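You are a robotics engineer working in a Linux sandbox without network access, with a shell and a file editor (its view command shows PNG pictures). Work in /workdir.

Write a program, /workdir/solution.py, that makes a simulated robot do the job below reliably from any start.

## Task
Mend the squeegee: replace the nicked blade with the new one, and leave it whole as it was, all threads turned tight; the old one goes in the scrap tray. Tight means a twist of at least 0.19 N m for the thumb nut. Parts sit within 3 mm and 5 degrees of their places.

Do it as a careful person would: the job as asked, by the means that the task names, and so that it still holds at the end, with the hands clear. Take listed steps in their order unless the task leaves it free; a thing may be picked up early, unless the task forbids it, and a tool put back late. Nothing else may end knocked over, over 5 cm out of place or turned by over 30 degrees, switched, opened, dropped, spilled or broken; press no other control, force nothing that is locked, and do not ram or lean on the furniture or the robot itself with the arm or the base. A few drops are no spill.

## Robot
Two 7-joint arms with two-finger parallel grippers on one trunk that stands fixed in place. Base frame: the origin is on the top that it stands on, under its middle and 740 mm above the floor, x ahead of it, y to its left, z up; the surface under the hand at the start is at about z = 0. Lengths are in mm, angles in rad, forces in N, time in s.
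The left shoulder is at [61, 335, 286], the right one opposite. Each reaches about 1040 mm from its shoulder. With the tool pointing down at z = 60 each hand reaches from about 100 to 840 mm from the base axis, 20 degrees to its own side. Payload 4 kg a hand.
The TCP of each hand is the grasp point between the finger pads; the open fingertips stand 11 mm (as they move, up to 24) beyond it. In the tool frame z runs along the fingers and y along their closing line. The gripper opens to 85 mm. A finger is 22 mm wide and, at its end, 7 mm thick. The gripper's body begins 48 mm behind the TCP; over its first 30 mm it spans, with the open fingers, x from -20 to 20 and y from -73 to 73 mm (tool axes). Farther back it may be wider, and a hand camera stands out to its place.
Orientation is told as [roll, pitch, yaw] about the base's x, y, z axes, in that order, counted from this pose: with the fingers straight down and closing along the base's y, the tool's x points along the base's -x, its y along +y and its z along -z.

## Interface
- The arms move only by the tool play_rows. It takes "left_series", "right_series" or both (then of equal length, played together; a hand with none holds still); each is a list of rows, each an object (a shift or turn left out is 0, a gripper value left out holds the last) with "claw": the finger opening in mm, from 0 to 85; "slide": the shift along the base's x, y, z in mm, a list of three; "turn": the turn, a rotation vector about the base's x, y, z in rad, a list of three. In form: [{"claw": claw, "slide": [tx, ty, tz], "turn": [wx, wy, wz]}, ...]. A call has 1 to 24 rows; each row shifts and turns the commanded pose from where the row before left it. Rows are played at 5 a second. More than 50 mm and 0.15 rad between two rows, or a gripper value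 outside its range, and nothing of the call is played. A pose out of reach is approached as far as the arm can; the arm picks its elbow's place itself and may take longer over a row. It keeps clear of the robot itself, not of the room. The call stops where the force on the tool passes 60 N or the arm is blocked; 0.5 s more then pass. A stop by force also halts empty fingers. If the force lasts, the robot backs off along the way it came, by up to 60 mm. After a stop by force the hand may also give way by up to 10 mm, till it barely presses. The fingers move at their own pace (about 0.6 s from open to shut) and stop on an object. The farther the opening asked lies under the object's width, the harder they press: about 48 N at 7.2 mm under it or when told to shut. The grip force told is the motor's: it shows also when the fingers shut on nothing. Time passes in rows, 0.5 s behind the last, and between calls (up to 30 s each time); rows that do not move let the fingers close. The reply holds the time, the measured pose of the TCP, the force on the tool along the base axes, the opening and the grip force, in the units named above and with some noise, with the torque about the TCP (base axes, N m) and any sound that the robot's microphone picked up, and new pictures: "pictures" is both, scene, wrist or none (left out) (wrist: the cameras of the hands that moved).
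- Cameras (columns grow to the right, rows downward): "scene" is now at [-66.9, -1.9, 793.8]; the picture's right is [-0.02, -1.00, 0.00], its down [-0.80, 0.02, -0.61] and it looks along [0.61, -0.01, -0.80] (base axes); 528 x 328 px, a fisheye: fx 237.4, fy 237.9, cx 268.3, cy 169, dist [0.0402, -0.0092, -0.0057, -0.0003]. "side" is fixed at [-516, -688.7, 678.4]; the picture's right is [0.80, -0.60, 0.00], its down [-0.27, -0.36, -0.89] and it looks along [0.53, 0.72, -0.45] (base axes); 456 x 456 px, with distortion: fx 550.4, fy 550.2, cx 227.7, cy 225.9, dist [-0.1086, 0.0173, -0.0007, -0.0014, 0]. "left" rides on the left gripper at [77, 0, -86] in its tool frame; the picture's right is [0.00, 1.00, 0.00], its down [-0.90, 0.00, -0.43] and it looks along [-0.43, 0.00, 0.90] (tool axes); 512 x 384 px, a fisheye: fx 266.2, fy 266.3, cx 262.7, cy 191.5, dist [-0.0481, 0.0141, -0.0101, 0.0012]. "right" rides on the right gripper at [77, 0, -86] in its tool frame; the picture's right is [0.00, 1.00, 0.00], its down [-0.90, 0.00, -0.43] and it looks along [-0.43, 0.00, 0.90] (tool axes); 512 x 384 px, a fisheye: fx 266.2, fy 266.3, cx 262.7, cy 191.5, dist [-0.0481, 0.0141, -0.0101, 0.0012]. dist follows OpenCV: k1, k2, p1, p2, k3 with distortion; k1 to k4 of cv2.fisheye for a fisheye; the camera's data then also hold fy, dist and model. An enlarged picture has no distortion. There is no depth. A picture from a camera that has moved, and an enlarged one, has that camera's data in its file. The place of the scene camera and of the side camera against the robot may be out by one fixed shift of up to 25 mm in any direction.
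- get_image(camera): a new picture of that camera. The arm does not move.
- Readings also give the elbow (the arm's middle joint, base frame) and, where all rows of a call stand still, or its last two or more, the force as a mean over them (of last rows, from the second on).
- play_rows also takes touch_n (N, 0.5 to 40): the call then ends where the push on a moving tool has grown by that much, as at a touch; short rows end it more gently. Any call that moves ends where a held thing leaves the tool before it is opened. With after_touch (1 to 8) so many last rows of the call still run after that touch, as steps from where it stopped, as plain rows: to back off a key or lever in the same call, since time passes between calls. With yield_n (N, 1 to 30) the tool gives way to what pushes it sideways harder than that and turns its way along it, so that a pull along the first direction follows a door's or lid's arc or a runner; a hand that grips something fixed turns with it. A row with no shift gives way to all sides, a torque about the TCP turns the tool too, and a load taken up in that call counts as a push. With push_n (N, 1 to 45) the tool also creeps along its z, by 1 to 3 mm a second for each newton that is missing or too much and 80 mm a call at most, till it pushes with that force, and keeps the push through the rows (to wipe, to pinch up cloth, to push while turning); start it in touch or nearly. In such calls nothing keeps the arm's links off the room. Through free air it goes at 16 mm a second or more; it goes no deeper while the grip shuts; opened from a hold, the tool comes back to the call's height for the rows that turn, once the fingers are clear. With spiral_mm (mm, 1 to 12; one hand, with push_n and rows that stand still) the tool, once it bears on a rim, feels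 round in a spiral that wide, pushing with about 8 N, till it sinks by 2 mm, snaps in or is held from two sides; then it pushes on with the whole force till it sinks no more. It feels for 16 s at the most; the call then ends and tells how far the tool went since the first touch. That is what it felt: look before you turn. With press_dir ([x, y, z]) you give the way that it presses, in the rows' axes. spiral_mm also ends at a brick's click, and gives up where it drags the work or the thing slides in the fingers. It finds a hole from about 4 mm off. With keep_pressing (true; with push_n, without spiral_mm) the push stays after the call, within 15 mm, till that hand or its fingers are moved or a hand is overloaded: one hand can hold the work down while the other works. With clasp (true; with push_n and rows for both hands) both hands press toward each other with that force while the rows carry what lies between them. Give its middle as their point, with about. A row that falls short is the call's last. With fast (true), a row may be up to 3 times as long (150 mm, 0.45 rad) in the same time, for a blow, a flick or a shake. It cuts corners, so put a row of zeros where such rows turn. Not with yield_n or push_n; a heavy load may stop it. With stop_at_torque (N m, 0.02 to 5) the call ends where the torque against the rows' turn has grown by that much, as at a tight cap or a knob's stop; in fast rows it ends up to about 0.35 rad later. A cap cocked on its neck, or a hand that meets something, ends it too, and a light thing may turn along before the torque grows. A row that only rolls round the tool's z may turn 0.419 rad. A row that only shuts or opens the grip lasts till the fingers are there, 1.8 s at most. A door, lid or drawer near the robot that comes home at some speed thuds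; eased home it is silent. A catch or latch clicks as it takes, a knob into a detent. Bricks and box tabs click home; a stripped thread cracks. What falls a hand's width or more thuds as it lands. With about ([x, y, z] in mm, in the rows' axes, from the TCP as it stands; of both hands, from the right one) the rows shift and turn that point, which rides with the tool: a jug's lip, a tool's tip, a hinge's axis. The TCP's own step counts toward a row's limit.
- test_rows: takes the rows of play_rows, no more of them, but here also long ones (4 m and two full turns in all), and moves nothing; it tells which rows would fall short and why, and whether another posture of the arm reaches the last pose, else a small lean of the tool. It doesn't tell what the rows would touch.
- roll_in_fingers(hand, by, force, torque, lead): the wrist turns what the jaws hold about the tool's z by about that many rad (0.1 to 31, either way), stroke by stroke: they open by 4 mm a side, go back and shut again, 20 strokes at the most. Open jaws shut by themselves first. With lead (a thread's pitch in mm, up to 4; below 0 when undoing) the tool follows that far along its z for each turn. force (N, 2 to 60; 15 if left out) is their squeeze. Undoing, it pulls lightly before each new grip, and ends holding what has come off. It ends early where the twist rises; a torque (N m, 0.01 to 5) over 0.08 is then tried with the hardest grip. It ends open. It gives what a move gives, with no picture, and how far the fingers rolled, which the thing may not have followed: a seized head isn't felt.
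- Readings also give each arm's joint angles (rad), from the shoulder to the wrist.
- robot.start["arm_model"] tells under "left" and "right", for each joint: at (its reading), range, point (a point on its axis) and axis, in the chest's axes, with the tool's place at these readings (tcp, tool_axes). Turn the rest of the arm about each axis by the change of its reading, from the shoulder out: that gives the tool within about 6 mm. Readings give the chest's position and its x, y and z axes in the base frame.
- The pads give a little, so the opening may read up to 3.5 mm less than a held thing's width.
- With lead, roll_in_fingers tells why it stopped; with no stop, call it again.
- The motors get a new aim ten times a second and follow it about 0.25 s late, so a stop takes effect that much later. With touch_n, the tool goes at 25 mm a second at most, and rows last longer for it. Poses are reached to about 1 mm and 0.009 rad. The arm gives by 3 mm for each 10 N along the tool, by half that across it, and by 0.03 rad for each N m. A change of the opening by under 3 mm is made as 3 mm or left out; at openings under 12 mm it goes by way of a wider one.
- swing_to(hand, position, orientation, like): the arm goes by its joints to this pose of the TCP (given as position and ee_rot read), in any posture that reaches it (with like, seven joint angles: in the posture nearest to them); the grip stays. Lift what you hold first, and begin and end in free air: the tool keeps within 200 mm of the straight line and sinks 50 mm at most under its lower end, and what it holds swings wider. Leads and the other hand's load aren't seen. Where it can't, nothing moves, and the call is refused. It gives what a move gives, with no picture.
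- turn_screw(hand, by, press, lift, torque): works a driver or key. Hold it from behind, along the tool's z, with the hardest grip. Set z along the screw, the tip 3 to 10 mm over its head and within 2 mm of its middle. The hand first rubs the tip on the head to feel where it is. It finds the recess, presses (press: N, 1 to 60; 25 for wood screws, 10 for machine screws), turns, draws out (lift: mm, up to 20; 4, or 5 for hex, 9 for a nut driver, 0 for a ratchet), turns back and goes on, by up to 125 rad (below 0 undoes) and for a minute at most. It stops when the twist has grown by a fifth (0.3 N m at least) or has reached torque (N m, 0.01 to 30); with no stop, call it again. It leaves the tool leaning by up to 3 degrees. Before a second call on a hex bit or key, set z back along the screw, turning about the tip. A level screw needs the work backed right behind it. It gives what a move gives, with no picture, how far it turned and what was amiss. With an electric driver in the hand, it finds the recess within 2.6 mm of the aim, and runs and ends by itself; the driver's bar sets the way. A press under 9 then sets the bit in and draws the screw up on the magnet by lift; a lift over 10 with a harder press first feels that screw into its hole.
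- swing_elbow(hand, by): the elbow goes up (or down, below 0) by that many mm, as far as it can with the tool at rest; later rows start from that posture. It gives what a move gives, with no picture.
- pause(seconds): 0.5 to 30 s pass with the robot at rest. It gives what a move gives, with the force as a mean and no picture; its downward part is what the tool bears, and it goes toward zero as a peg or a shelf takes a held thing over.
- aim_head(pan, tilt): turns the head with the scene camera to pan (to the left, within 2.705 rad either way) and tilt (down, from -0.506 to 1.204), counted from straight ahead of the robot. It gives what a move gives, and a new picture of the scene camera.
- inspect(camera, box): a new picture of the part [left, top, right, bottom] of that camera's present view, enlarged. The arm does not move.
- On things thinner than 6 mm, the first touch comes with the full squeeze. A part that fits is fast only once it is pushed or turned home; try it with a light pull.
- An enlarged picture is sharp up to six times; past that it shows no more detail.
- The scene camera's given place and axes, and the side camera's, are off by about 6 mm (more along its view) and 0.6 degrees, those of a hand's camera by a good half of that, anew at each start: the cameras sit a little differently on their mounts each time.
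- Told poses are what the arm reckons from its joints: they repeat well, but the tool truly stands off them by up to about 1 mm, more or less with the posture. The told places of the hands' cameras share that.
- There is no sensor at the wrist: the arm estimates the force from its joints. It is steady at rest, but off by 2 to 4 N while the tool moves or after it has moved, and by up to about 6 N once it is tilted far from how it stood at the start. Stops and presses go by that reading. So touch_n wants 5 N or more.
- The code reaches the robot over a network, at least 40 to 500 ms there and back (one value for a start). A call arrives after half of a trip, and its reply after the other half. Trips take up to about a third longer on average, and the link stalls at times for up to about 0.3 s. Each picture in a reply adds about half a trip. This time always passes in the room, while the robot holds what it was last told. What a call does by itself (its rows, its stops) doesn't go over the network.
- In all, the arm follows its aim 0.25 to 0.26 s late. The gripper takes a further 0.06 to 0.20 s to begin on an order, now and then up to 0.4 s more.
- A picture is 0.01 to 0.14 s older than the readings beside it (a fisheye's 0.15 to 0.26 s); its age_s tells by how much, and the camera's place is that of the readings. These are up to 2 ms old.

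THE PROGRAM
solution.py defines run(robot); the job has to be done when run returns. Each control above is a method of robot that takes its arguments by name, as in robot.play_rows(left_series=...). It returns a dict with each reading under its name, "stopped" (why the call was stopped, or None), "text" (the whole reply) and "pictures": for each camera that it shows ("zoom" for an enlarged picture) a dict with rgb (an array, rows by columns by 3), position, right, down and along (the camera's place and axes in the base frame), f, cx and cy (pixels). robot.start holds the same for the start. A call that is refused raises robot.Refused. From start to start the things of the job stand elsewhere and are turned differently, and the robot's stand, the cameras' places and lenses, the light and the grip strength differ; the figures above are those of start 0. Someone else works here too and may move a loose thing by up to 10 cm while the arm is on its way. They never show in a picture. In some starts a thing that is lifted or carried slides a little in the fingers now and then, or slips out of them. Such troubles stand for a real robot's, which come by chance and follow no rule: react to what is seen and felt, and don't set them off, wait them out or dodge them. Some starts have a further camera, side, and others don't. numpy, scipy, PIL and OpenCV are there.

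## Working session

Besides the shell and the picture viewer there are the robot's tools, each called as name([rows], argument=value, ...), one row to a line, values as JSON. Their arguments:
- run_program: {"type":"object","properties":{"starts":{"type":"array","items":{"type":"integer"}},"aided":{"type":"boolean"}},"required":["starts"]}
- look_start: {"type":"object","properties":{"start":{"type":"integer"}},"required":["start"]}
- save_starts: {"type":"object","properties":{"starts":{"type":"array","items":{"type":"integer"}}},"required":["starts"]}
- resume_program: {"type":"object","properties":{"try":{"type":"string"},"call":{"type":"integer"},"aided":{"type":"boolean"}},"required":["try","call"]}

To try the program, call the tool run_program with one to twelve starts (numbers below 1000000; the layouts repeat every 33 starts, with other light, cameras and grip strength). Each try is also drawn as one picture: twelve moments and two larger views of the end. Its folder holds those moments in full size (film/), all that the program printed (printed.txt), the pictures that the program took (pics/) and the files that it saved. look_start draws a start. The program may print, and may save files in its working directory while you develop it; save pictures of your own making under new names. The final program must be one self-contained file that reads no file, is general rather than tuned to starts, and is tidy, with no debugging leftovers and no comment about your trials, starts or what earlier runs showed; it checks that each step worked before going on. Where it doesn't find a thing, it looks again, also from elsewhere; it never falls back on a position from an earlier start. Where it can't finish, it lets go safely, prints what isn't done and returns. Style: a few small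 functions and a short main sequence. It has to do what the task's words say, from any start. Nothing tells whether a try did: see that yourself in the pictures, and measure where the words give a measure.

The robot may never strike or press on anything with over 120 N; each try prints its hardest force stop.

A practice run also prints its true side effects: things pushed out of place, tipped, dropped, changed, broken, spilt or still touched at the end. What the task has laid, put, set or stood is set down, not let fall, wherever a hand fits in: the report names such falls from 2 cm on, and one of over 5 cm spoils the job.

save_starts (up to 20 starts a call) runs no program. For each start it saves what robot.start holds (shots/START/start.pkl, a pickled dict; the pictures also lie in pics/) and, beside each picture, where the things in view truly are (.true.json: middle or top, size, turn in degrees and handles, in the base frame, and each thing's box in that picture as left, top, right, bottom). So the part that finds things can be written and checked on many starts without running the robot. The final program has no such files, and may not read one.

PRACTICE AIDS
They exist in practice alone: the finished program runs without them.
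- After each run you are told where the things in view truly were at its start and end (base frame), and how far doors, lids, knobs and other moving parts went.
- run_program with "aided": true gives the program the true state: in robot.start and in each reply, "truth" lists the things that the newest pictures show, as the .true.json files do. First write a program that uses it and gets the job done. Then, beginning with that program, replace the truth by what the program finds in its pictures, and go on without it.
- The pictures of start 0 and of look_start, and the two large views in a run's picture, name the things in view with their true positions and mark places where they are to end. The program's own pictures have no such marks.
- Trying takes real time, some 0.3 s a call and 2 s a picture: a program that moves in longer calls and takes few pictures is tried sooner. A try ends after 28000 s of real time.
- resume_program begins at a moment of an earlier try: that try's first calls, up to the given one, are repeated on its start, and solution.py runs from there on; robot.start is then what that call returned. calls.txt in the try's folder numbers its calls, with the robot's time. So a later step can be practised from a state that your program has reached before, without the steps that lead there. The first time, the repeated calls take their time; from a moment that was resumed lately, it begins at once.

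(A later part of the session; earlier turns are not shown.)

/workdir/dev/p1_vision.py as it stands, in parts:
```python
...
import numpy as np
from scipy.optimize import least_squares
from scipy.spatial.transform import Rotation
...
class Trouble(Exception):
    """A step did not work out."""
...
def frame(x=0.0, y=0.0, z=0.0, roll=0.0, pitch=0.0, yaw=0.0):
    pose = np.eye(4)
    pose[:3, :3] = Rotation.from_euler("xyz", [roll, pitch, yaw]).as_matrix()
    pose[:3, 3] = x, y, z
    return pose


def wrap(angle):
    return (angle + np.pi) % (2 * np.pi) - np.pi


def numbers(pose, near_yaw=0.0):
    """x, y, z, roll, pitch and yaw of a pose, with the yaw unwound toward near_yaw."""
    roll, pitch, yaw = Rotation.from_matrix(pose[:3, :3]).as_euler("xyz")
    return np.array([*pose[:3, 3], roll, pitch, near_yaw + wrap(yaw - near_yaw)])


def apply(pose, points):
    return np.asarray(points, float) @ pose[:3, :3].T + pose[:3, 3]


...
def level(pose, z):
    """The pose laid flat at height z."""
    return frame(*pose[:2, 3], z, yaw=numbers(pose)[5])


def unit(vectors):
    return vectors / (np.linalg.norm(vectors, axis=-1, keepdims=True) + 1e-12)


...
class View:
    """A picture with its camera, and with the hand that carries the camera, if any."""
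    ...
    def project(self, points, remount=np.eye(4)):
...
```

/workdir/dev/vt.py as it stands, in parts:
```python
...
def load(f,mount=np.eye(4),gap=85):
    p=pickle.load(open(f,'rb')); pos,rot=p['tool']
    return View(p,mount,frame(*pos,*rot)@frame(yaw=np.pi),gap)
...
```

```bash
cd /workdir && cat dev/base.py && cat dev/vt.py && cat dev/mont.py && ls dev runs
```

```text
import numpy as np, cv2, pickle
from scipy.spatial.transform import Rotation as Rot
R0=np.diag([-1.,1,-1])
class Bot:
    def __init__(s,robot):
        s.r=robot; s.last=robot.start; s.truth={}; s.upd(robot.start); s.n=0
    def upd(s,rep):
        if 'left_position' in rep: s.last=rep
        t=rep.get('truth')
        if t:
            if isinstance(t,dict): t=t.get('things',t)
            s.rawtruth=t
            nuts=[x for x in t if x['name']=='thumb nut']
            for x in t: s.truth[x['name']]=x
            if nuts: s.truth['nuts']=nuts
        return rep
    def pos(s,h): return np.array(s.last[h+'_position'],float)
    def rot(s,h): return Rot.from_euler('xyz',s.last[h+'_ee_rot'])
    def rows(s,h,p=None,R=None,claw=None,step=45,tstep=0.14):
        d=np.zeros(3) if p is None else np.array(p,float)-s.pos(h)
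        w=np.zeros(3) if R is None else (R*s.rot(h).inv()).as_rotvec()
        n=int(max(1,np.ceil(np.linalg.norm(d)/step),np.ceil(np.linalg.norm(w)/tstep)))
        rows=[{'slide':list(d/n),'turn':list(w/n)} for i in range(n)]
        if claw is not None: rows[0]['claw']=claw
        return rows
    def play(s,h,rows,**k):
        for i in range(0,len(rows),24):
            rep=s.upd(s.r.play_rows(**{h+'_series':rows[i:i+24]},**k))
            if rep['stopped']: break
        s.show(h,rep)
        return rep
    def show(s,h,rep):
        print('t',rep['time'],h,rep[h+'_position'],rep[h+'_ee_rot'],'F',rep[h+'_force'],'T',rep[h+'_wrist_torque'],'gap',rep[h+'_finger_gap'],rep[h+'_grasp_force'],'j7',rep[h+'_joint angles'][-1],'stop',rep['stopped'])
    def go(s,h,p=None,R=None,claw=None,step=45,**k):
        return s.play(h,s.rows(h,p,R,claw,step),**k)
    def save(s,name,pic):
        pickle.dump(pic,open(name+'.pkl','wb')); cv2.imwrite(name+'.png',pic['rgb'][:,:,::-1])
    def img(s,cam,name):
        rep=s.upd(s.r.get_image(camera=cam)); p=rep['pictures'][cam]; s.save(name,p); return p
    def zoom(s,cam,box,name):
        rep=s.upd(s.r.inspect(camera=cam,box=[int(round(x)) for x in box])); p=rep['pictures']['zoom']; s.save(name,p); return p
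def yawR(y,pitch=0,roll=0): return Rot.from_euler('xyz',[roll,pitch,y])
def project(pic,P):
    d=np.asarray(P,float)-pic['position']
    x,y,z=d@pic['right'],d@pic['down'],d@pic['along']
    if pic.get('model')=='fisheye':
        r=np.hypot(x,y)+1e-9; th=np.arctan2(r,z); k=pic['dist']
        s=th*(1+k[0]*th**2+k[1]*th**4+k[2]*th**6+k[3]*th**8)/r
    else: s=1/z
    return np.stack([pic['cx']+pic['f']*x*s,pic['cy']+pic.get('fy',pic['f'])*y*s],-1)
class Bot2(Bot):
    def __init__(s,robot):
        Bot.__init__(s,robot); s.aim={}; s.yaw={}
        for h in('left','right'): s.yaw[h]=s.last[h+'_ee_rot'][2]; s.sync(h)
    def sync(s,h):
        s.aim[h]=s.pos(h); y=s.last[h+'_ee_rot'][2]; s.yaw[h]+=(y-s.yaw[h]+np.pi)%(2*np.pi)-np.pi
    def mv(s,h,p=None,yaw=None,claw=None,step=45,ts=0.14,dz=0,hold=0,**k):
        p=(s.aim[h] if p is None else np.array(p,float))+[0,0,dz]; yaw=s.yaw[h] if yaw is None else yaw
        d=p-s.aim[h]; w=yaw-s.yaw[h]
        n=int(max(1,np.ceil(np.linalg.norm(d)/step),np.ceil(abs(w)/ts)))
        rows=[{'slide':list(d/n),'turn':[0,0,w/n]} for i in range(n)]+[{}]*hold
        if claw is not None: rows[0]['claw']=claw
        rep=s.play(h,rows,**k); s.aim[h]=p; s.yaw[h]=yaw
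        if rep['stopped'] or 'push_n' in k: s.sync(h)
        return rep
    def tr(b):
        cur=['%s %d,%d,%d y%d t%d'%(t['name'][:6],*t['centre'],t['yaw'],t['tilt']) for t in b.rawtruth if 'centre' in t]
        print('  TRUTH',[c for c in cur if c not in getattr(b,'prev',[])]); b.prev=cur
    def look(b,h,name,pts,half=40):
        p=b.img(h,name); p['tool']=(b.pos(h),b.last[h+'_ee_rot']); b.save(name,p)
        for i,q in enumerate(pts):
            c=project(p,q); c=np.clip(c,[half,half],[511-half,383-half]); z=b.zoom(h,[c[0]-half,c[1]-half,c[0]+half,c[1]+half],name+'_%d'%i); z['tool']=p['tool']; b.save(name+'_%d'%i,z)
        print(name,b.last['time'],b.last[h+'_position'],b.last[h+'_force'],b.last[h+'_finger_gap'],end=''); b.tr()
import sys,pickle,json,glob,time; sys.path.insert(0,'/workdir/dev')
from p1_vision import *
np.set_printoptions(precision=2,suppress=True,linewidth=200)
def load(f,mount=np.eye(4),gap=85):
    p=pickle.load(open(f,'rb')); pos,rot=p['tool']
    return View(p,mount,frame(*pos,*rot)@frame(yaw=np.pi),gap)
def truth(s):
    T={}
    for f in glob.glob(f'/workdir/shots/{s%33}/pics/*.true.json'):
        for t in json.load(open(f))['things']:
            if 'centre' in t: T[t['name']]=frame(*t['centre'][:2],t['foot_top_z'][0],yaw=np.radians(t['yaw']+90))
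    return T
def draw(view,items,k=2):
    im=cv2.resize(view.picture['rgb'][:,:,::-1],None,fx=k,fy=k,interpolation=cv2.INTER_CUBIC)
    for outline,pose in items:
        P,_=silhouette(outline,relative(pose,view.eye)[:3,3]); P=apply(pose,P)
        for q,s in zip(view.project(P),view.shows(P)):
            cv2.circle(im,tuple((((q+.5)*k-.5)*16).round().clip(-1e6,1e6).astype(int).tolist()),16,(0,0,255) if s else (255,100,0),-1,cv2.LINE_AA,4)
    return im
def N(p):
    n=numbers(p); n[3:]=np.degrees(n[3:]); return n
import sys,cv2,numpy as np
out=sys.argv[1]; cols=int(sys.argv[2]); ims=[cv2.imread(f) for f in sys.argv[3:]]
H=max(i.shape[0] for i in ims); W=max(i.shape[1] for i in ims)
o=[]
for f,i in zip(sys.argv[3:],ims):
    c=np.zeros((H,W,3),np.uint8); c[:i.shape[0],:i.shape[1]]=i; cv2.putText(c,f[-34:],(3,14),0,0.45,(0,255,255),1); o.append(c)
while len(o)%cols: o.append(o[0]*0)
cv2.imwrite(out,np.vstack([np.hstack(o[i:i+cols]) for i in range(0,len(o),cols)]))
dev:
base.py
e1.py
e2.py
e3.py
e4.py
e5.py
e6.py
e7.py
e8.py
mont.py
p1_vision.py
vt.py

runs:
003_start1
004_start1
005_start1
006_start1
007_start1
008_start1
009_start31
010_start1
011_start1
012_start18
012_start51
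012_start7
```

View /workdir/start0/pics/000_scene.png

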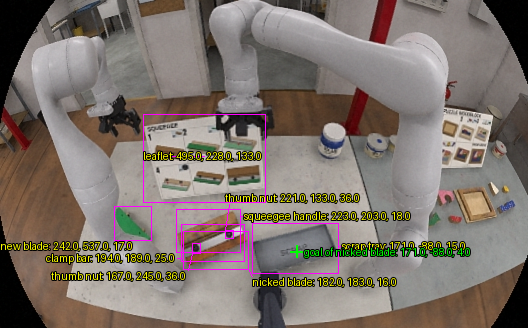

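```bash
cd /workdir && ls runs/008_start1/*.png | tr '\n' ' ' && cd runs/008_start1 && python3 ../../dev/mont.py /workdir/v/a.png 3 bar.png barl.png oldl.png tray.png tray2.png studs.png off0.png laid0.png n0_5.png; cat /workdir/dev/e8.py; cat /workdir/shots/3/pics/*scene*.true.json | head -120
```

```text
runs/008_start1/bar.png runs/008_start1/bar_0.png runs/008_start1/bar_1.png runs/008_start1/barg.png runs/008_start1/barg_0.png runs/008_start1/barg_1.png runs/008_start1/barl.png runs/008_start1/barl_0.png runs/008_start1/barl_1.png runs/008_start1/bart.png runs/008_start1/bart_0.png runs/008_start1/bart_1.png runs/008_start1/film.png runs/008_start1/laid0.png runs/008_start1/laid0_0.png runs/008_start1/laid1.png runs/008_start1/laid1_0.png runs/008_start1/n0_0.png runs/008_start1/n0_0_0.png runs/008_start1/n0_5.png runs/008_start1/n0_5_0.png runs/008_start1/n0_6.png runs/008_start1/n0_6_0.png runs/008_start1/n1_0.png runs/008_start1/n1_0_0.png runs/008_start1/n1_5.png runs/008_start1/n1_5_0.png runs/008_start1/n1_6.png runs/008_start1/n1_6_0.png runs/008_start1/n1_7.png runs/008_start1/n1_7_0.png runs/008_start1/n1_8.png runs/008_start1/n1_8_0.png runs/008_start1/off0.png runs/008_start1/off0_0.png runs/008_start1/off1.png runs/008_start1/off1_0.png runs/008_start1/old.png runs/008_start1/old_0.png runs/008_start1/old_1.png runs/008_start1/oldg.png runs/008_start1/oldg_0.png runs/008_start1/oldg_1.png runs/008_start1/oldl.png runs/008_start1/oldl_0.png runs/008_start1/oldl_1.png runs/008_start1/studs.png runs/008_start1/studs_0.png runs/008_start1/studs_1.png runs/008_start1/studsb.png runs/008_start1/studsb_0.png runs/008_start1/studsb_1.png runs/008_start1/tray.png runs/008_start1/tray2.png def run(robot):
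    b=Bot2(robot); T=dict(b.truth); b.show=lambda h,r: r['stopped'] and Bot.show(b,h,r)
    b.mv('left',dz=100); b.mv('right',dz=100)
    b.mv('left',[300,480,340]); h='right'
    bar=np.array(T['clamp bar']['centre']); y=np.radians(T['clamp bar']['yaw']+90); o=bar*[1,1,0]
    u=np.array([np.cos(y),np.sin(y),0]); v=np.array([-np.sin(y),np.cos(y),0]); Z=np.array([0,0,1.])
    b.mv(h,[250,0,300],-np.pi)
    for k,(psi,z) in enumerate([(-1.6,130),(0,150),(1.6,130),(1.6,220)]):
        b.mv(h,o+u*40+Z*z-20*np.array([np.cos(psi),np.sin(psi),0]),psi-np.pi)
        b.look(h,'c%d'%k,[o+v*62+Z*44,o-v*62+Z*44],45)
    b.mv(h,[200,0,130],-np.pi/2); b.look(h,'m0',[]); b.mv(h,[200,0,60]); b.look(h,'m1',[]);
    b.mv(h,[200,0,55],claw=34)
    def test(rows):
        r=robot.test_rows(right_series=rows); print(r['text'][:150])
    test([{'slide':[-50,0,0]}]+[{'slide':[-5,0,0]}]*16)
    for yaw,z,claw in((-np.pi/2,55,34),(-np.pi/2,33,66),(-np.pi,55,34)):
        b.mv(h,[200,0,100],yaw,claw=claw); b.mv(h,[165,0,z])
        r=b.mv(h,[95,0,z],step=3,touch_n=8); print(yaw,z,claw,b.pos(h),r['stopped']); b.mv(h,[165,0,z])
{"time_s": 0.0, "things": [{"name": "squeegee handle", "centre": [232.0, 20.0, 18.0], "size": [220.0, 104.0, 37.0], "yaw": -110.0, "tilt": 0, "foot_top_z": [-1.0, 37.0], "box": [257, 168, 320, 212]}, {"name": "new blade", "centre": [270.0, 279.0, 17.0], "size": [220.0, 56.0, 9.0], "yaw": -123.0, "tilt": 0, "foot_top_z": [12.0, 21.0], "box": [194, 149, 243, 196]}, {"name": "clamp bar", "centre": [201.0, 31.0, 25.0], "size": [220.0, 30.0, 8.0], "yaw": -110.0, "tilt": 0, "foot_top_z": [21.0, 29.0], "box": [251, 182, 311, 219]}, {"name": "thumb nut", "centre": [222.0, 89.0, 36.0], "size": [26.0, 26.0, 15.0], "yaw": -110.0, "tilt": 0, "foot_top_z": [29.0, 44.0]}, {"name": "thumb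 nut", "centre": [180.0, -27.0, 36.0], "size": [26.0, 26.0, 15.0], "yaw": -110.0, "tilt": 0, "foot_top_z": [29.0, 44.0], "box": [292, 203, 301, 212]}, {"name": "nicked blade", "centre": [188.0, 36.0, 16.0], "size": [220.0, 56.0, 9.0], "yaw": -110.0, "tilt": 0, "foot_top_z": [12.0, 21.0], "box": [247, 188, 307, 227]}, {"name": "scrap", "top": [222.0, -299.0, 4.0], "size": [264.0, 109.0], "yaw": -102.0}, {"name": "leaflet", "centre": [581.0, -22.0, 133.0], "size": [420.0, 193.0, 265.0], "yaw": -96.0, "tilt": 0, "foot_top_z": [0.0, 265.0], "box": [254, 54, 380, 154]}, {"name": "blade rest", "centre": [270.0, 279.0, 6.0], "size": [122.0, 70.0, 12.0], "yaw": -123.0, "tilt": 0, "foot_top_z": [0.0, 12.0]}, {"name": "scrap tray", "centre": [222.0, -299.0, 15.0], "size": [270.0, 115.0, 30.0], "yaw": -102.0, "tilt": 0, "foot_top_z": [0.0, 30.0], "box": [331, 183, 408, 240]}]}
```

View /workdir/v/a.png

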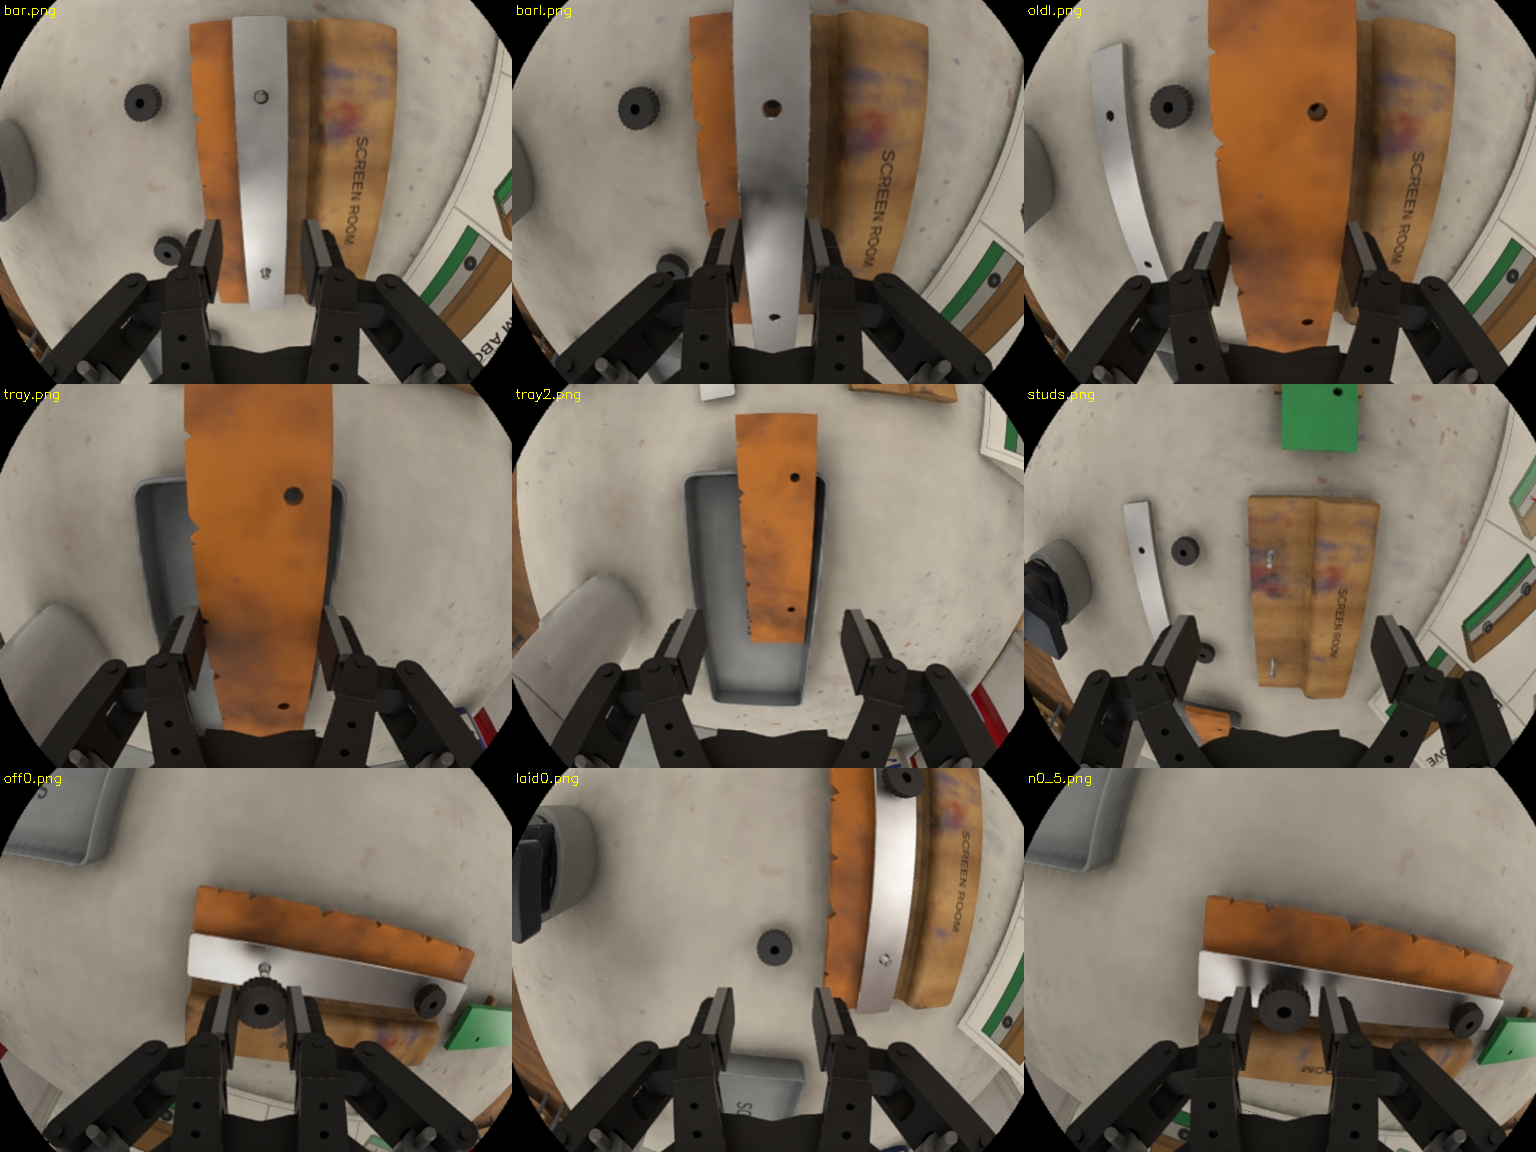

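```bash
cd /workdir && grep -n "scrap" runs/008_start1/printed.txt | cut -c1-260; tail -22 runs/008_start1/printed.txt | cut -c1-220; tail -22 dev/e5.py; python3 - <<'E'
import pickle,numpy as np
for s in range(0,33,3):
    d=pickle.load(open(f'shots/{s}/start.pkl','rb'))
    print(s,d['chest position'],d['left_position'],d['right_position'],d['left_ee_rot'][2],d['right_ee_rot'][2],d['head pan, tilt'])
print(d.keys()); print(d['arm_model']['left'])
E
```

```text
1:n0_0 19.3 [288.2, -15.5, 56.4] [-0.9, 1.2, -1.5] 34.0  TRUTH ['squeeg 304,53,18 y-75 t0', 'new bl 236,302,17 y-74 t0', 'clamp  272,44,25 y-75 t0', 'thumb  256,104,36 y-75 t0', 'thumb  288,-16,37 y-137 t0', 'nicked 259,41,16 y-75 t0', 'scrap  236,-289,15 y-82
t 104.0 right [211.8, -36.1, 29.8] [0.0, 0.0, -1.306] F [-0.5, -0.3, 0.3] T [0.04, 0.16, -0.12] gap 25.2 27.3 j7 -0.086 stop stopped in row 5 (right hand): the force on the tool changed by as much as was asked; the comma
laid0 106.1 [210.6, -35.6, 100.1] [-0.7, 0.1, -1.8] 40.0  TRUTH ['thumb  211,-35,8 y57 t0']
n1_0 121.8 [256.2, 104.1, 56.3] [-1.1, -0.9, -2.1] 33.7  TRUTH ['squeeg 305,53,18 y-75 t0', 'clamp  273,44,25 y-75 t0', 'thumb  257,104,37 y-137 t0', 'nicked 261,40,16 y-75 t0']
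n1_5 179.5 [255.9, 103.8, 63.1] [-0.8, 0.0, -2.0] 34.0  TRUTH ['squeeg 305,54,18 y-74 t0', 'clamp  273,45,25 y-74 t0', 'thumb  257,104,41 y-81 t0', 'nicked 261,41,16 y-74 t0']
n1_6 191.2 [256.3, 103.9, 63.6] [-1.4, -0.8, -1.7] 34.0  TRUTH ['squeeg 306,53,18 y-74 t0', 'clamp  274,44,25 y-74 t0', 'thumb  257,104,42 y-141 t0']
n1_7 203.8 [256.0, 103.8, 65.4] [-2.0, 1.2, -0.7] 34.0  TRUTH ['squeeg 305,53,18 y-74 t0', 'thumb  257,104,42 y159 t0']
n1_8 215.9 [256.0, 104.6, 66.4] [-1.1, -1.6, -0.8] 34.0  TRUTH ['squeeg 305,54,18 y-74 t0', 'clamp  273,44,25 y-74 t0', 'thumb  256,104,42 y99 t0']
off1 228.1 [256.0, 104.1, 88.6] [-1.2, 1.3, -2.2] 25.2  TRUTH ['clamp  274,44,25 y-74 t0', 'thumb  256,104,64 y37 t1']
t 234.2 right [179.1, 83.6, 32.0] [-0.002, -0.003, -1.307] F [-1.6, -0.3, -1.4] T [-0.07, -0.05, 0.01] gap 25.2 27.2 j7 -0.194 stop stopped in row 5 (right hand): the force on the tool changed by as much as was asked; th
laid1 236.6 [179.4, 83.1, 103.1] [-2.6, 0.3, -3.1] 40.0  TRUTH ['thumb  179,83,8 y-64 t0']
bar 238.3 [272.2, 43.3, 89.7] [-1.8, 1.5, -0.9] 40.0  TRUTH []
barg 242.6 [272.7, 43.8, 45.7] [-2.6, -0.6, -0.8] 30.1  TRUTH ['squeeg 305,53,18 y-74 t0', 'clamp  273,44,25 y-75 t0']
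barl 245.1 [272.5, 43.0, 65.6] [-2.1, 1.0, -3.3] 30.1  TRUTH ['squeeg 304,53,18 y-74 t0', 'clamp  272,43,45 y-75 t1', 'nicked 260,40,16 y-74 t0']
t 249.3 right [146.6, 10.0, 24.7] [0.002, -0.002, -1.313] F [-2.1, 0.5, -2.5] T [0.0, -0.08, 0.01] gap 30.1 40.4 j7 -0.382 stop stopped in row 5 (right hand): the force on the tool changed by as much as was asked; the co
bart 251.5 [146.2, 9.9, 94.8] [-1.9, 1.5, -1.8] 45.2  TRUTH ['clamp  147,10,4 y-75 t0']
old 253.4 [259.5, 41.1, 80.1] [-0.7, -0.9, -0.7] 66.4  TRUTH []
oldg 257.5 [259.5, 40.6, 33.5] [-0.3, 0.6, 1.9] 56.3  TRUTH ['nicked 260,40,16 y-75 t0']
oldl 261.0 [259.4, 40.9, 68.2] [-0.5, -0.6, -1.6] 56.0  TRUTH ['nicked 260,40,51 y-75 t0']
tray 265.2 [241.9, -220.4, 74.2] [-0.2, -0.9, -2.9] 56.0  TRUTH ['nicked 242,-221,57 y-80 t1', 'screen 570,-438,65 y-102 t0']
tray2 270.3 [244.8, -218.2, 143.0] [-1.2, 0.3, -2.0] 68.4  TRUTH ['nicked 246,-217,25 y-80 t9']
studs 272.8 [268.3, 111.5, 133.4] [-1.6, 0.5, -3.1] 85.1  TRUTH []
studsb 276.4 [298.2, 118.8, 104.0] [-2.3, 1.8, -1.2] 85.1  TRUTH []
def run(robot):
    b=Bot2(robot); T=dict(b.truth); b.show=lambda h,r: r['stopped'] and print(r['stopped'])
    b.mv('left',[300,380,340])
    bar=np.array(T['clamp bar']['centre']); y=np.radians(T['clamp bar']['yaw']+90); o=bar*[1,1,0]
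    u=np.array([np.cos(y),np.sin(y),0]); v=np.array([-np.sin(y),np.cos(y),0]); Z=np.array([0,0,1.])
    h='right'; y0=y-np.pi/2
    def rp():
        r=b.last; n=[t for t in b.rawtruth if t['name']=='thumb nut'][-1]; s=b.truth['squeegee handle']
        print(r['time'],'yaw',round(np.degrees(r[h+'_ee_rot'][2]-y0),1),'z',r[h+'_position'][2],'F',r[h+'_force'],'Tz',r[h+'_wrist_torque'][2],r[h+'_finger_gap'],r[h+'_grasp_force'],'nut',n['yaw']-s['yaw'],n['centre'][2],'sq',s['yaw'],r.get('sound',''),[k for k in r if k not in robot.start and 'mean' not in k])
    b.mv(h,[300,0,300],y0)
    n=o-v*62
    b.mv(h,n+Z*100,y0,claw=36); b.mv(h,n+Z*59,step=15); b.mv(h,n+Z*56)
    b.mv(h,claw=10,pictures='wrist'); rp()
    def turn(a,**k):
        b.upd(robot.play_rows(right_series=[{'turn':[0,0,a]}],push_n=20,pictures='wrist',**k)); rp()
    b.upd(robot.play_rows(right_series=[{}]*4,push_n=20,pictures='wrist')); rp(); print(b.last['text'][-300:])
    for i in range(8): turn(-0.2)
    for i in range(22): turn(0.2)
0 [0.1, -0.1, 285.9] [465.4, 481.8, 294.1] [371.9, 56.3, 345.9] 0.002 0.002 [-0.021, 0.92]
3 [-0.2, 0.1, 285.8] [499.2, 216.4, 256.1] [440.9, -132.3, 322.7] 0.002 -0.002 [0.197, 1.073]
6 [0.0, 0.3, 285.8] [416.0, 196.2, 286.5] [433.6, -153.9, 278.3] 0.004 0.0 [-0.188, 1.133]
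9 [-0.1, 0.2, 285.8] [406.3, 421.1, 281.4] [376.0, -12.7, 249.2] 0.0 0.002 [0.333, 1.201]
12 [0.1, 0.1, 285.7] [425.3, 173.2, 304.7] [400.7, -226.1, 282.5] 0.0 0.0 [-0.3, 1.042]
15 [-0.0, -0.0, 285.8] [450.6, 304.3, 321.2] [443.3, -122.4, 268.7] 0.002 0.0 [0.276, 0.782]
18 [-0.1, 0.1, 285.9] [411.1, 204.7, 312.0] [429.7, -165.3, 259.8] 0.0 0.0 [0.108, 1.119]
21 [0.0, 0.1, 285.8] [435.6, 325.5, 262.1] [452.3, -84.3, 277.5] 0.0 0.0 [0.204, 1.122]
24 [-0.1, 0.0, 285.7] [375.9, -10.9, 263.9] [355.4, -516.4, 352.0] -0.007 0.0 [-0.454, 1.201]
27 [0.1, 0.1, 285.7] [412.3, 202.3, 301.2] [441.1, -131.0, 251.3] 0.0 0.0 [0.002, 1.04]
30 [-0.1, -0.1, 285.7] [350.9, 297.4, 346.9] [455.3, -67.3, 247.7] 0.002 0.002 [-0.155, 1.063]
dict_keys(['stopped', 'text', 'time', 'left_position', 'left_ee_rot', 'left_force', 'left_wrist_torque', 'left_finger_gap', 'left_grasp_force', 'left_joint angles', 'left_elbow', 'right_position', 'right_ee_rot', 'right_force', 'right_wrist_torque', 'right_finger_gap', 'right_grasp_force', 'right_joint angles', 'right_elbow', 'chest position', 'chest axes', 'head pan, tilt', 'pictures', 'arm_model'])
{'at': [1.86401, -0.5051, 1.16361, 1.79751, 0.46129, 1.56015, 2.38447], 'range': [[-3.05433, 3.05433], [-2.19911, 2.19911], [-3.05433, 3.05433], [0.03491, 2.53073], [-3.05433, 3.05433], [-2.04204, 2.04204], [-3.05433, 3.05433]], 'point': [[60.0, 330.0, -128.3], [65.1, 328.4, 0.0], [100.7, 424.1, 184.1], [126.2, 517.3, 371.1], [273.9, 370.2, 371.8], [350.9, 297.4, 370.8], [350.9, 297.2, 203.3]], 'axis': [[0.0, 0.0, -1.0], [0.9573, -0.2891, 0.0], [0.1399, 0.4632, 0.8752], [0.6114, 0.6548, -0.4443], [0.7275, -0.6861, -0.01], [0.6861, 0.7275, 0.0009], [0.0011, 0.0001, -1.0]], 'slides': [False, False, False, False, False, False, False], 'tcp': [351.1, 297.3, 61.3], 'tool_axes':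 [[-1.0, -0.0011, -0.0011], [-0.0011, 1.0, 0.0001], [0.0011, 0.0001, -1.0]]}
```

```bash
cd /workdir && cat > /tmp/lay.py <<'E'
import sys; sys.path.insert(0,'/workdir/dev')
from vt import *
tiles=[]
for s in range(33):
    im=np.full((260,400,3),255,np.uint8)
    P=lambda p:(int(200-p[1]*.28),int(235-p[0]*.28))
    seen=set()
    for f in glob.glob(f'/workdir/shots/{s}/pics/*.true.json'):
        for t in json.load(open(f))['things']:
            if 'centre' not in t: continue
            F=frame(*t['centre'],yaw=np.radians(t['yaw'])); a,b=t['size'][0]/2,t['size'][1]/2
            c=apply(F,[(a,b,0),(-a,b,0),(-a,-b,0),(a,-b,0)])
            col={'new blade':(0,160,0),'scrap tray':(90,90,90),'leaflet':(255,0,0),'nicked blade':(0,120,255)}.get(t['name'],(0,0,0))
            cv2.polylines(im,[np.array([P(p) for p in c])],True,col,1,cv2.LINE_AA)
    for y in(335,-335):
        cv2.circle(im,P((61,y)),13,(0,0,255),-1); cv2.circle(im,P((61,y)),int(245*.28),(180,180,255),1)
    cv2.circle(im,P((0,0)),13,(0,0,255),-1)
    cv2.putText(im,str(s),(3,14),0,.5,(0,0,0)); cv2.rectangle(im,(0,0),(399,259),(0,0,0))
    tiles.append(im)
tiles+=[tiles[0]*0]*2
cv2.imwrite('/workdir/v/lay.png',np.vstack([np.hstack(tiles[i:i+5]) for i in range(0,35,5)]))
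E
python3 /tmp/lay.py
```

```text
(no output)
```

View /workdir/v/lay.png

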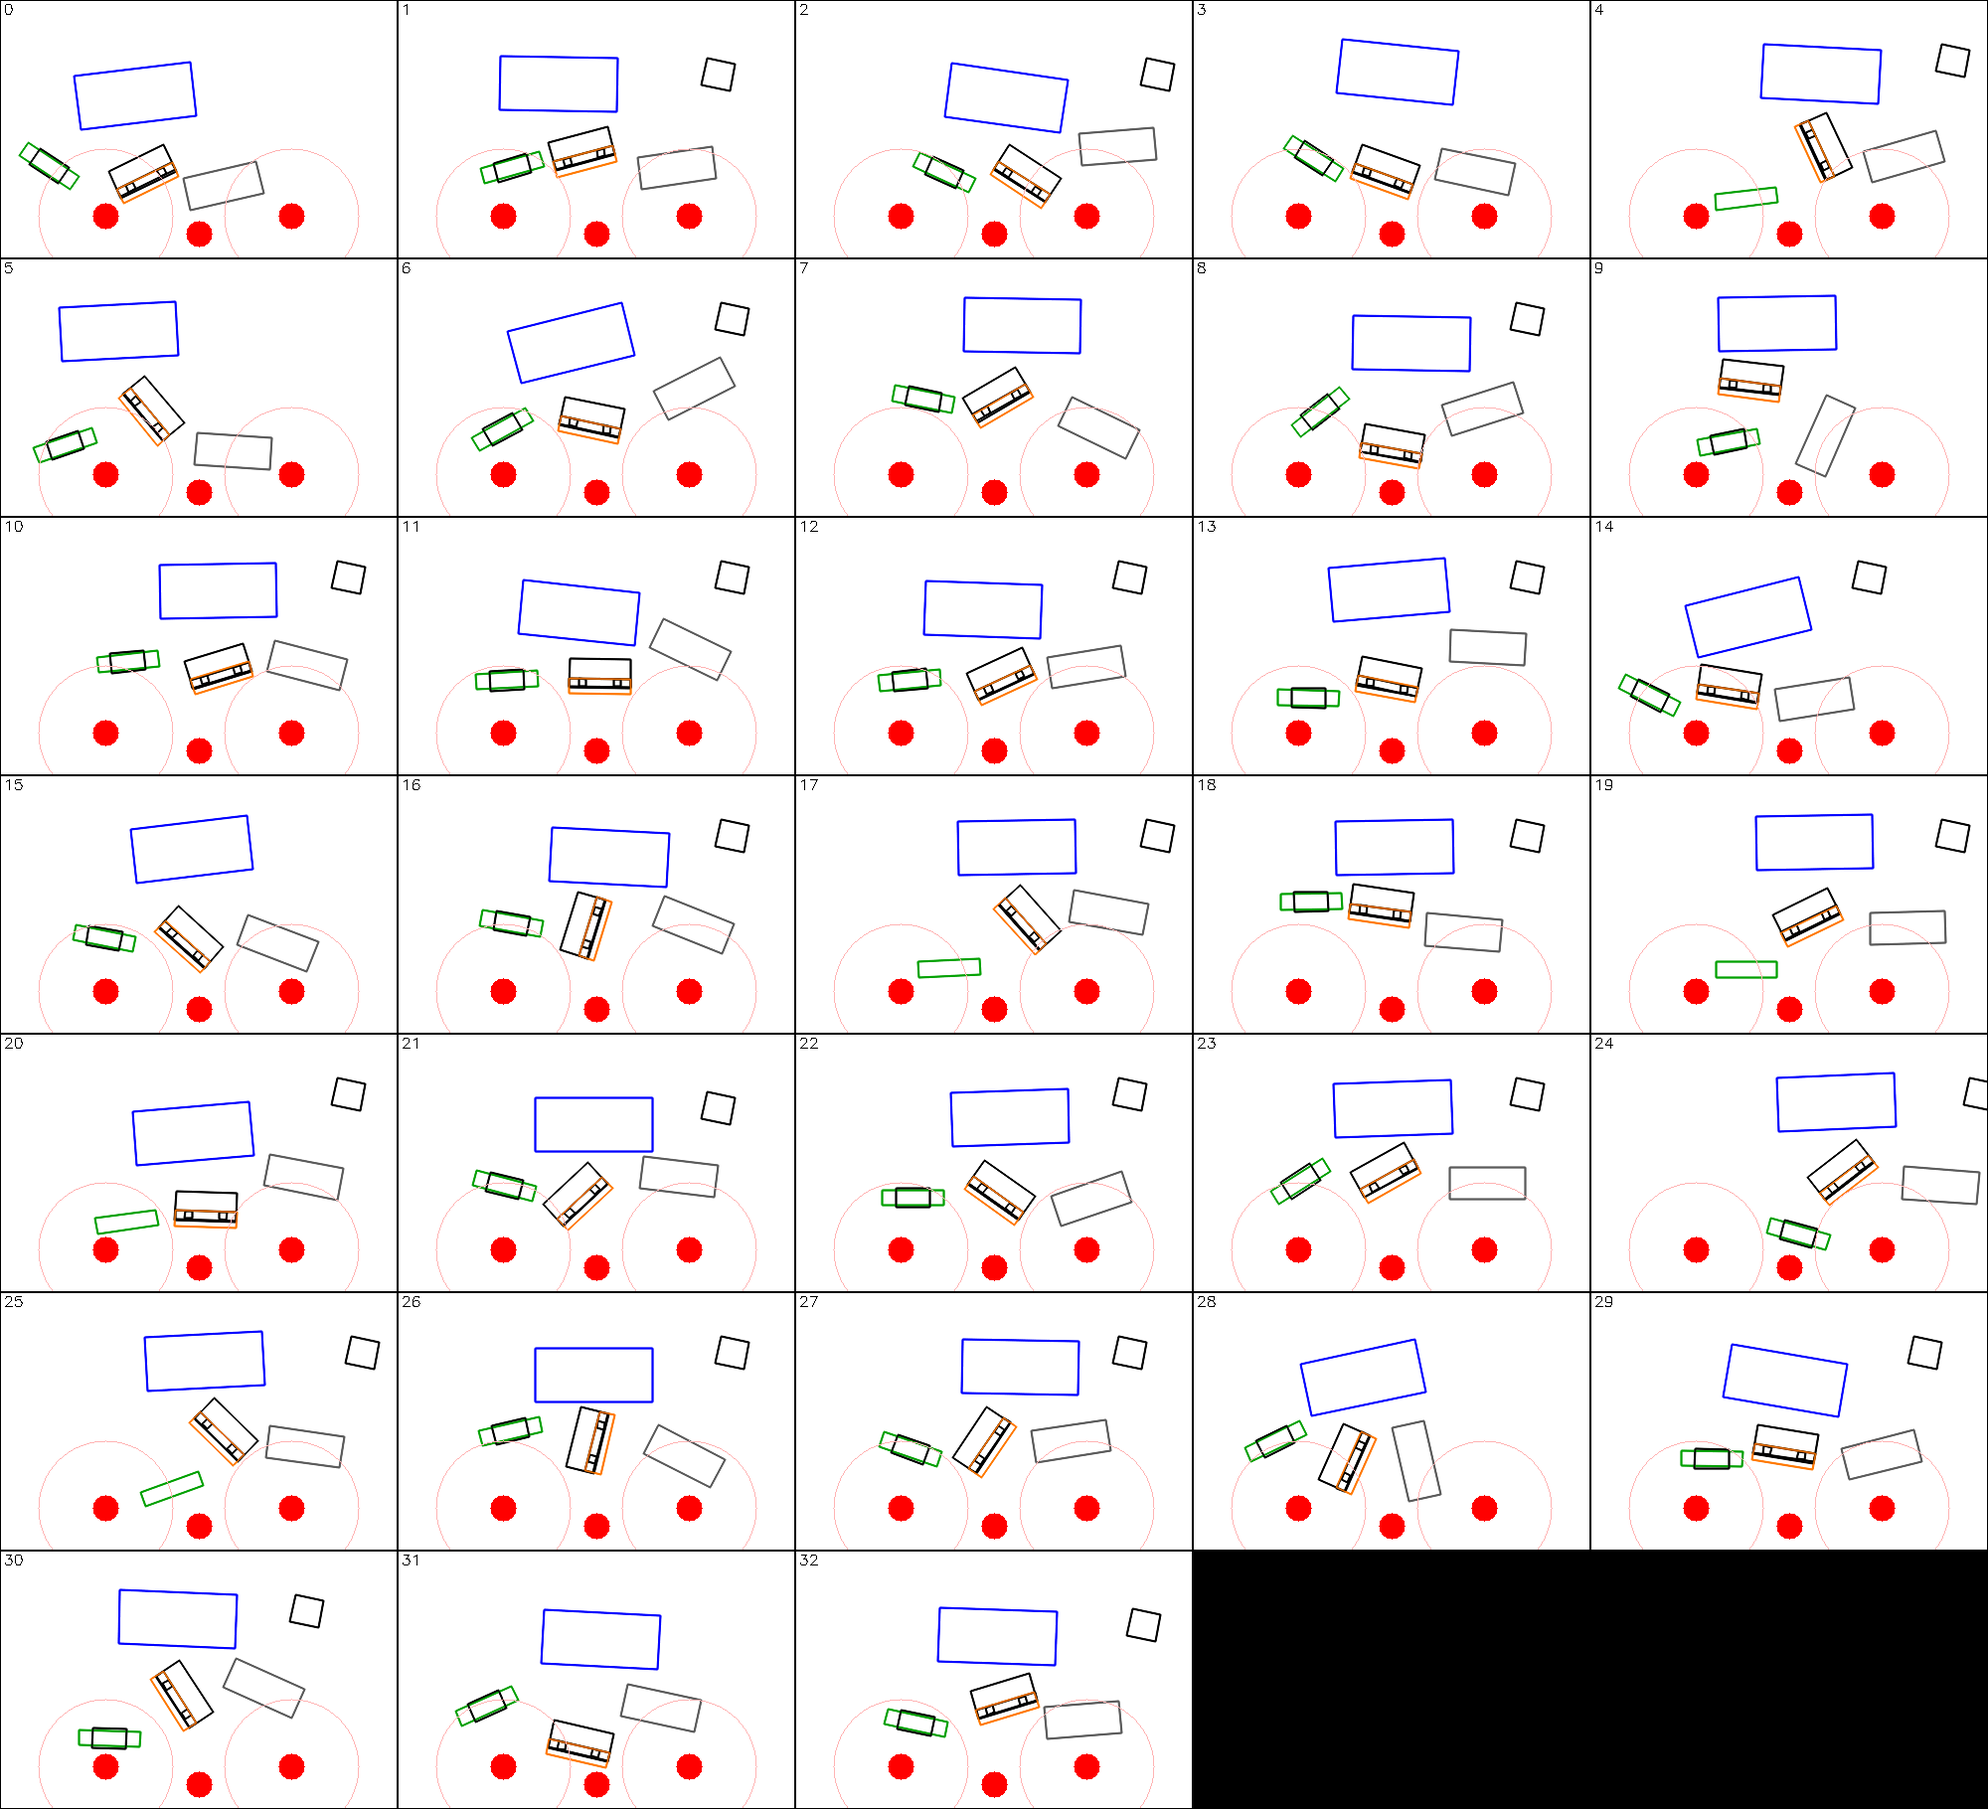

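```bash
cd /workdir && cat > dev/p2_hand.py <<'E'


# ---------------------------------------------------------------- the hands

class Hand:
    """One arm with its gripper and its camera."""

    def __init__(self, robot, side):
        self.robot, self.side, self.reply = robot, side, robot.start
        self.sign = 1 if side == "left" else -1
        self.rest = frame(270, 580 * self.sign, 340, yaw=0.9 * self.sign)
        self.mount = None               # the correction of the camera's place, once it is measured
        self.held = self.grip = None    # the part in the fingers, and the hand's pose on it

    def read(self, name):
        return self.reply[f"{self.side}_{name}"]

    @property
    def pose(self):
        return frame(*self.read("position"), *self.read("ee_rot")) @ frame(yaw=np.pi)

    def wrist(self, pose):
        """From the shoulder to the wrist."""
        return apply(pose, (0, 0, 310)) - (61, 335 * self.sign, 286)

    def bearing(self, pose):
        """The yaw at which the last joint is in the middle of its range."""
        return np.arctan2(*self.wrist(pose)[1::-1])

    def into_reach(self, pose, margin=0):
        """The pose shifted level so that the wrist is neither too near the shoulder nor too far."""
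        *outward, height = self.wrist(pose)
        near, far = np.sqrt((np.array([250 + margin, 722 - margin]) ** 2 - height ** 2).clip(190 ** 2))
        radius = np.hypot(*outward)
        return frame(*np.multiply(outward, radius.clip(near, far) / radius - 1)) @ pose

    def strain(self, pose):
        """How awkward a pose is; from 1 on it is out of reach."""
        twist = abs(wrap(numbers(pose)[5] - self.bearing(pose)))
        return distance(self.into_reach(pose, 45), pose) / 40 + (twist / 3) ** 6

    def rows(self, start, pose, step, turn):
        """Rows from start to pose, straight as far as the reach allows, and the numbers of their end."""
        stations = np.linspace(start, numbers(pose, self.bearing(pose)), 30)
        for station in stations[1:-1]:
            station[:3] = self.into_reach(frame(*station))[:3, 3]
        lengths = np.linalg.norm(np.diff(stations, axis=0).reshape(-1, 2, 3), axis=2)
        progress = np.r_[0, np.cumsum((lengths / (step, turn)).max(1) + 1e-6)]
        marks = np.linspace(0, progress[-1], int(progress[-1]) + 2)
        poses = [frame(*station) for station in interp1d(progress, stations, axis=0)(marks)]
        return [{"slide": list(b[:3, 3] - a[:3, 3]),
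                 "turn": list(Rotation.from_matrix(b[:3, :3] @ a[:3, :3].T).as_rotvec())}
                for a, b in zip(poses, poses[1:])], stations[-1]

    @property
    def place(self):
        return numbers(self.pose, self.bearing(self.pose) - self.sign * self.read("joint angles")[6])

    def play(self, rows, **options):
        """Play any number of rows; tells why they were stopped, if they were."""
        for first in range(0, len(rows), 24):
            self.reply = self.robot.play_rows(**{f"{self.side}_series": rows[first:first + 24]}, **options)
            if self.held and abs(self.read("finger_gap") - self.held.width) > 4:
                part, self.held = self.held, None
                part.pose = level(self.pose @ np.linalg.inv(self.grip), 0)
                raise Trouble(f"the {part.name} is not in the fingers")
            if self.reply["stopped"]:
                return self.reply["stopped"]

    def go(self, pose, step=45, claw=None):
        """Move through free air."""
        rows, _ = self.rows(self.place, pose, step, 0.14)
        if claw is not None:
            rows[0]["claw"] = claw
        stopped = self.play(rows)
        if stopped or distance(self.pose, pose) > 5:
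            raise Trouble(f"the {self.side} hand did not get there: {stopped or 'out of reach'}")

    def feel(self, pose):
        """Move slowly until a touch; tells how far above the pose that was."""
        self.play(self.rows(self.place, pose, 2.2, 0.05)[0], touch_n=7)
        return self.pose[2, 3] - pose[2, 3]

    def roll(self, angle, claw, **options):
        count = int(abs(angle) / 0.41) + 1
        return self.play([{"claw": claw}] + [{"turn": [0, 0, angle / count]}] * count, **options)

    def look(self):
        self.reply = self.robot.pause(seconds=0.5)
        return self.view(self.robot.get_image(camera=self.side)["pictures"][self.side])

    def zoom(self, view, point, half=45):
        column, row = view.project(point).clip(half, np.array(view.image.shape[1::-1]) - half)
        corners = [int(edge) for edge in (column - half, row - half, column + half, row + half)]
        return self.view(self.robot.inspect(camera=self.side, box=corners)["pictures"]["zoom"])

    def view(self, picture):
        return View(picture, np.eye(4) if self.mount is None else self.mount, self.pose, self.read("finger_gap"))

    def look_down(self, pose, height, yaw=0.0, aside=0.0):
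        """Open the fingers and take a picture from above the pose."""
        above = frame(*pose[:2, 3], height)
        self.go(self.into_reach(above @ frame(yaw=self.bearing(above) + yaw) @ frame(-15, aside), 15), claw=85)
        return self.look()
E
python3 - <<'E'
import re
s=open('/workdir/dev/p1_vision.py').read()
s=s.replace("from scipy.optimize","from scipy.interpolate import interp1d\nfrom scipy.optimize")
s=s.replace('''def unit(vectors):''','''def raised(pose, by):
    return frame(z=by) @ pose


def distance(pose, other):
    return np.linalg.norm(pose[:3, 3] - other[:3, 3])


def unit(vectors):''')
open('/workdir/dev/p1_vision.py','w').write(s)
E
cat > dev/e9.py <<'E'

import pickle
def save(v,name):
    p=dict(v.picture); p['hand']=v.hand; p['gap']=v.gap; pickle.dump(p,open(name+'.pkl','wb')); cv2.imwrite(name+'.png',p['rgb'][:,:,::-1])
def run(robot):
    T={t['name']:frame(*t['centre'][:2],0,yaw=np.radians(t['yaw']+90)) for t in robot.start['truth'] if 'centre' in t}
    hands=[Hand(robot,s) for s in('left','right')]
    for h in hands:
        h.go(h.into_reach(level(h.pose,340),15)); h.go(h.rest)
    save(View(robot.aim_head(pan=0,tilt=1.15)['pictures']['scene']),'head')
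    for h in hands:
        try:
            save(h.look_down(T['clamp bar'],260),h.side+'_sq')
            for i,a in enumerate([(120,-2.2,-50),(150,-.8,0),(150,.8,0),(120,2.2,50)]):
                save(h.look_down(T['clamp bar'],*a),h.side+'_c%d'%i)
            for name in('new blade','scrap tray'):
                if name in T and h is min(hands,key=lambda h:h.strain(frame(*T[name][:2,3],60,yaw=h.bearing(T[name])))):
                    save(h.look_down(T[name],260),name[:3])
                    for i,a in enumerate([(150,-.8,0),(150,.8,0)]): save(h.look_down(T[name],*a),name[:3]+'_c%d'%i)
        except Trouble as e: print(e,h.reply['text'][:900])
        h.go(h.into_reach(level(h.pose,200),15));h.go(h.rest)
    print(h.reply['time'])
E
cat dev/p1_vision.py dev/p2_hand.py dev/e9.py > solution.py
```

```text
(no output)
```

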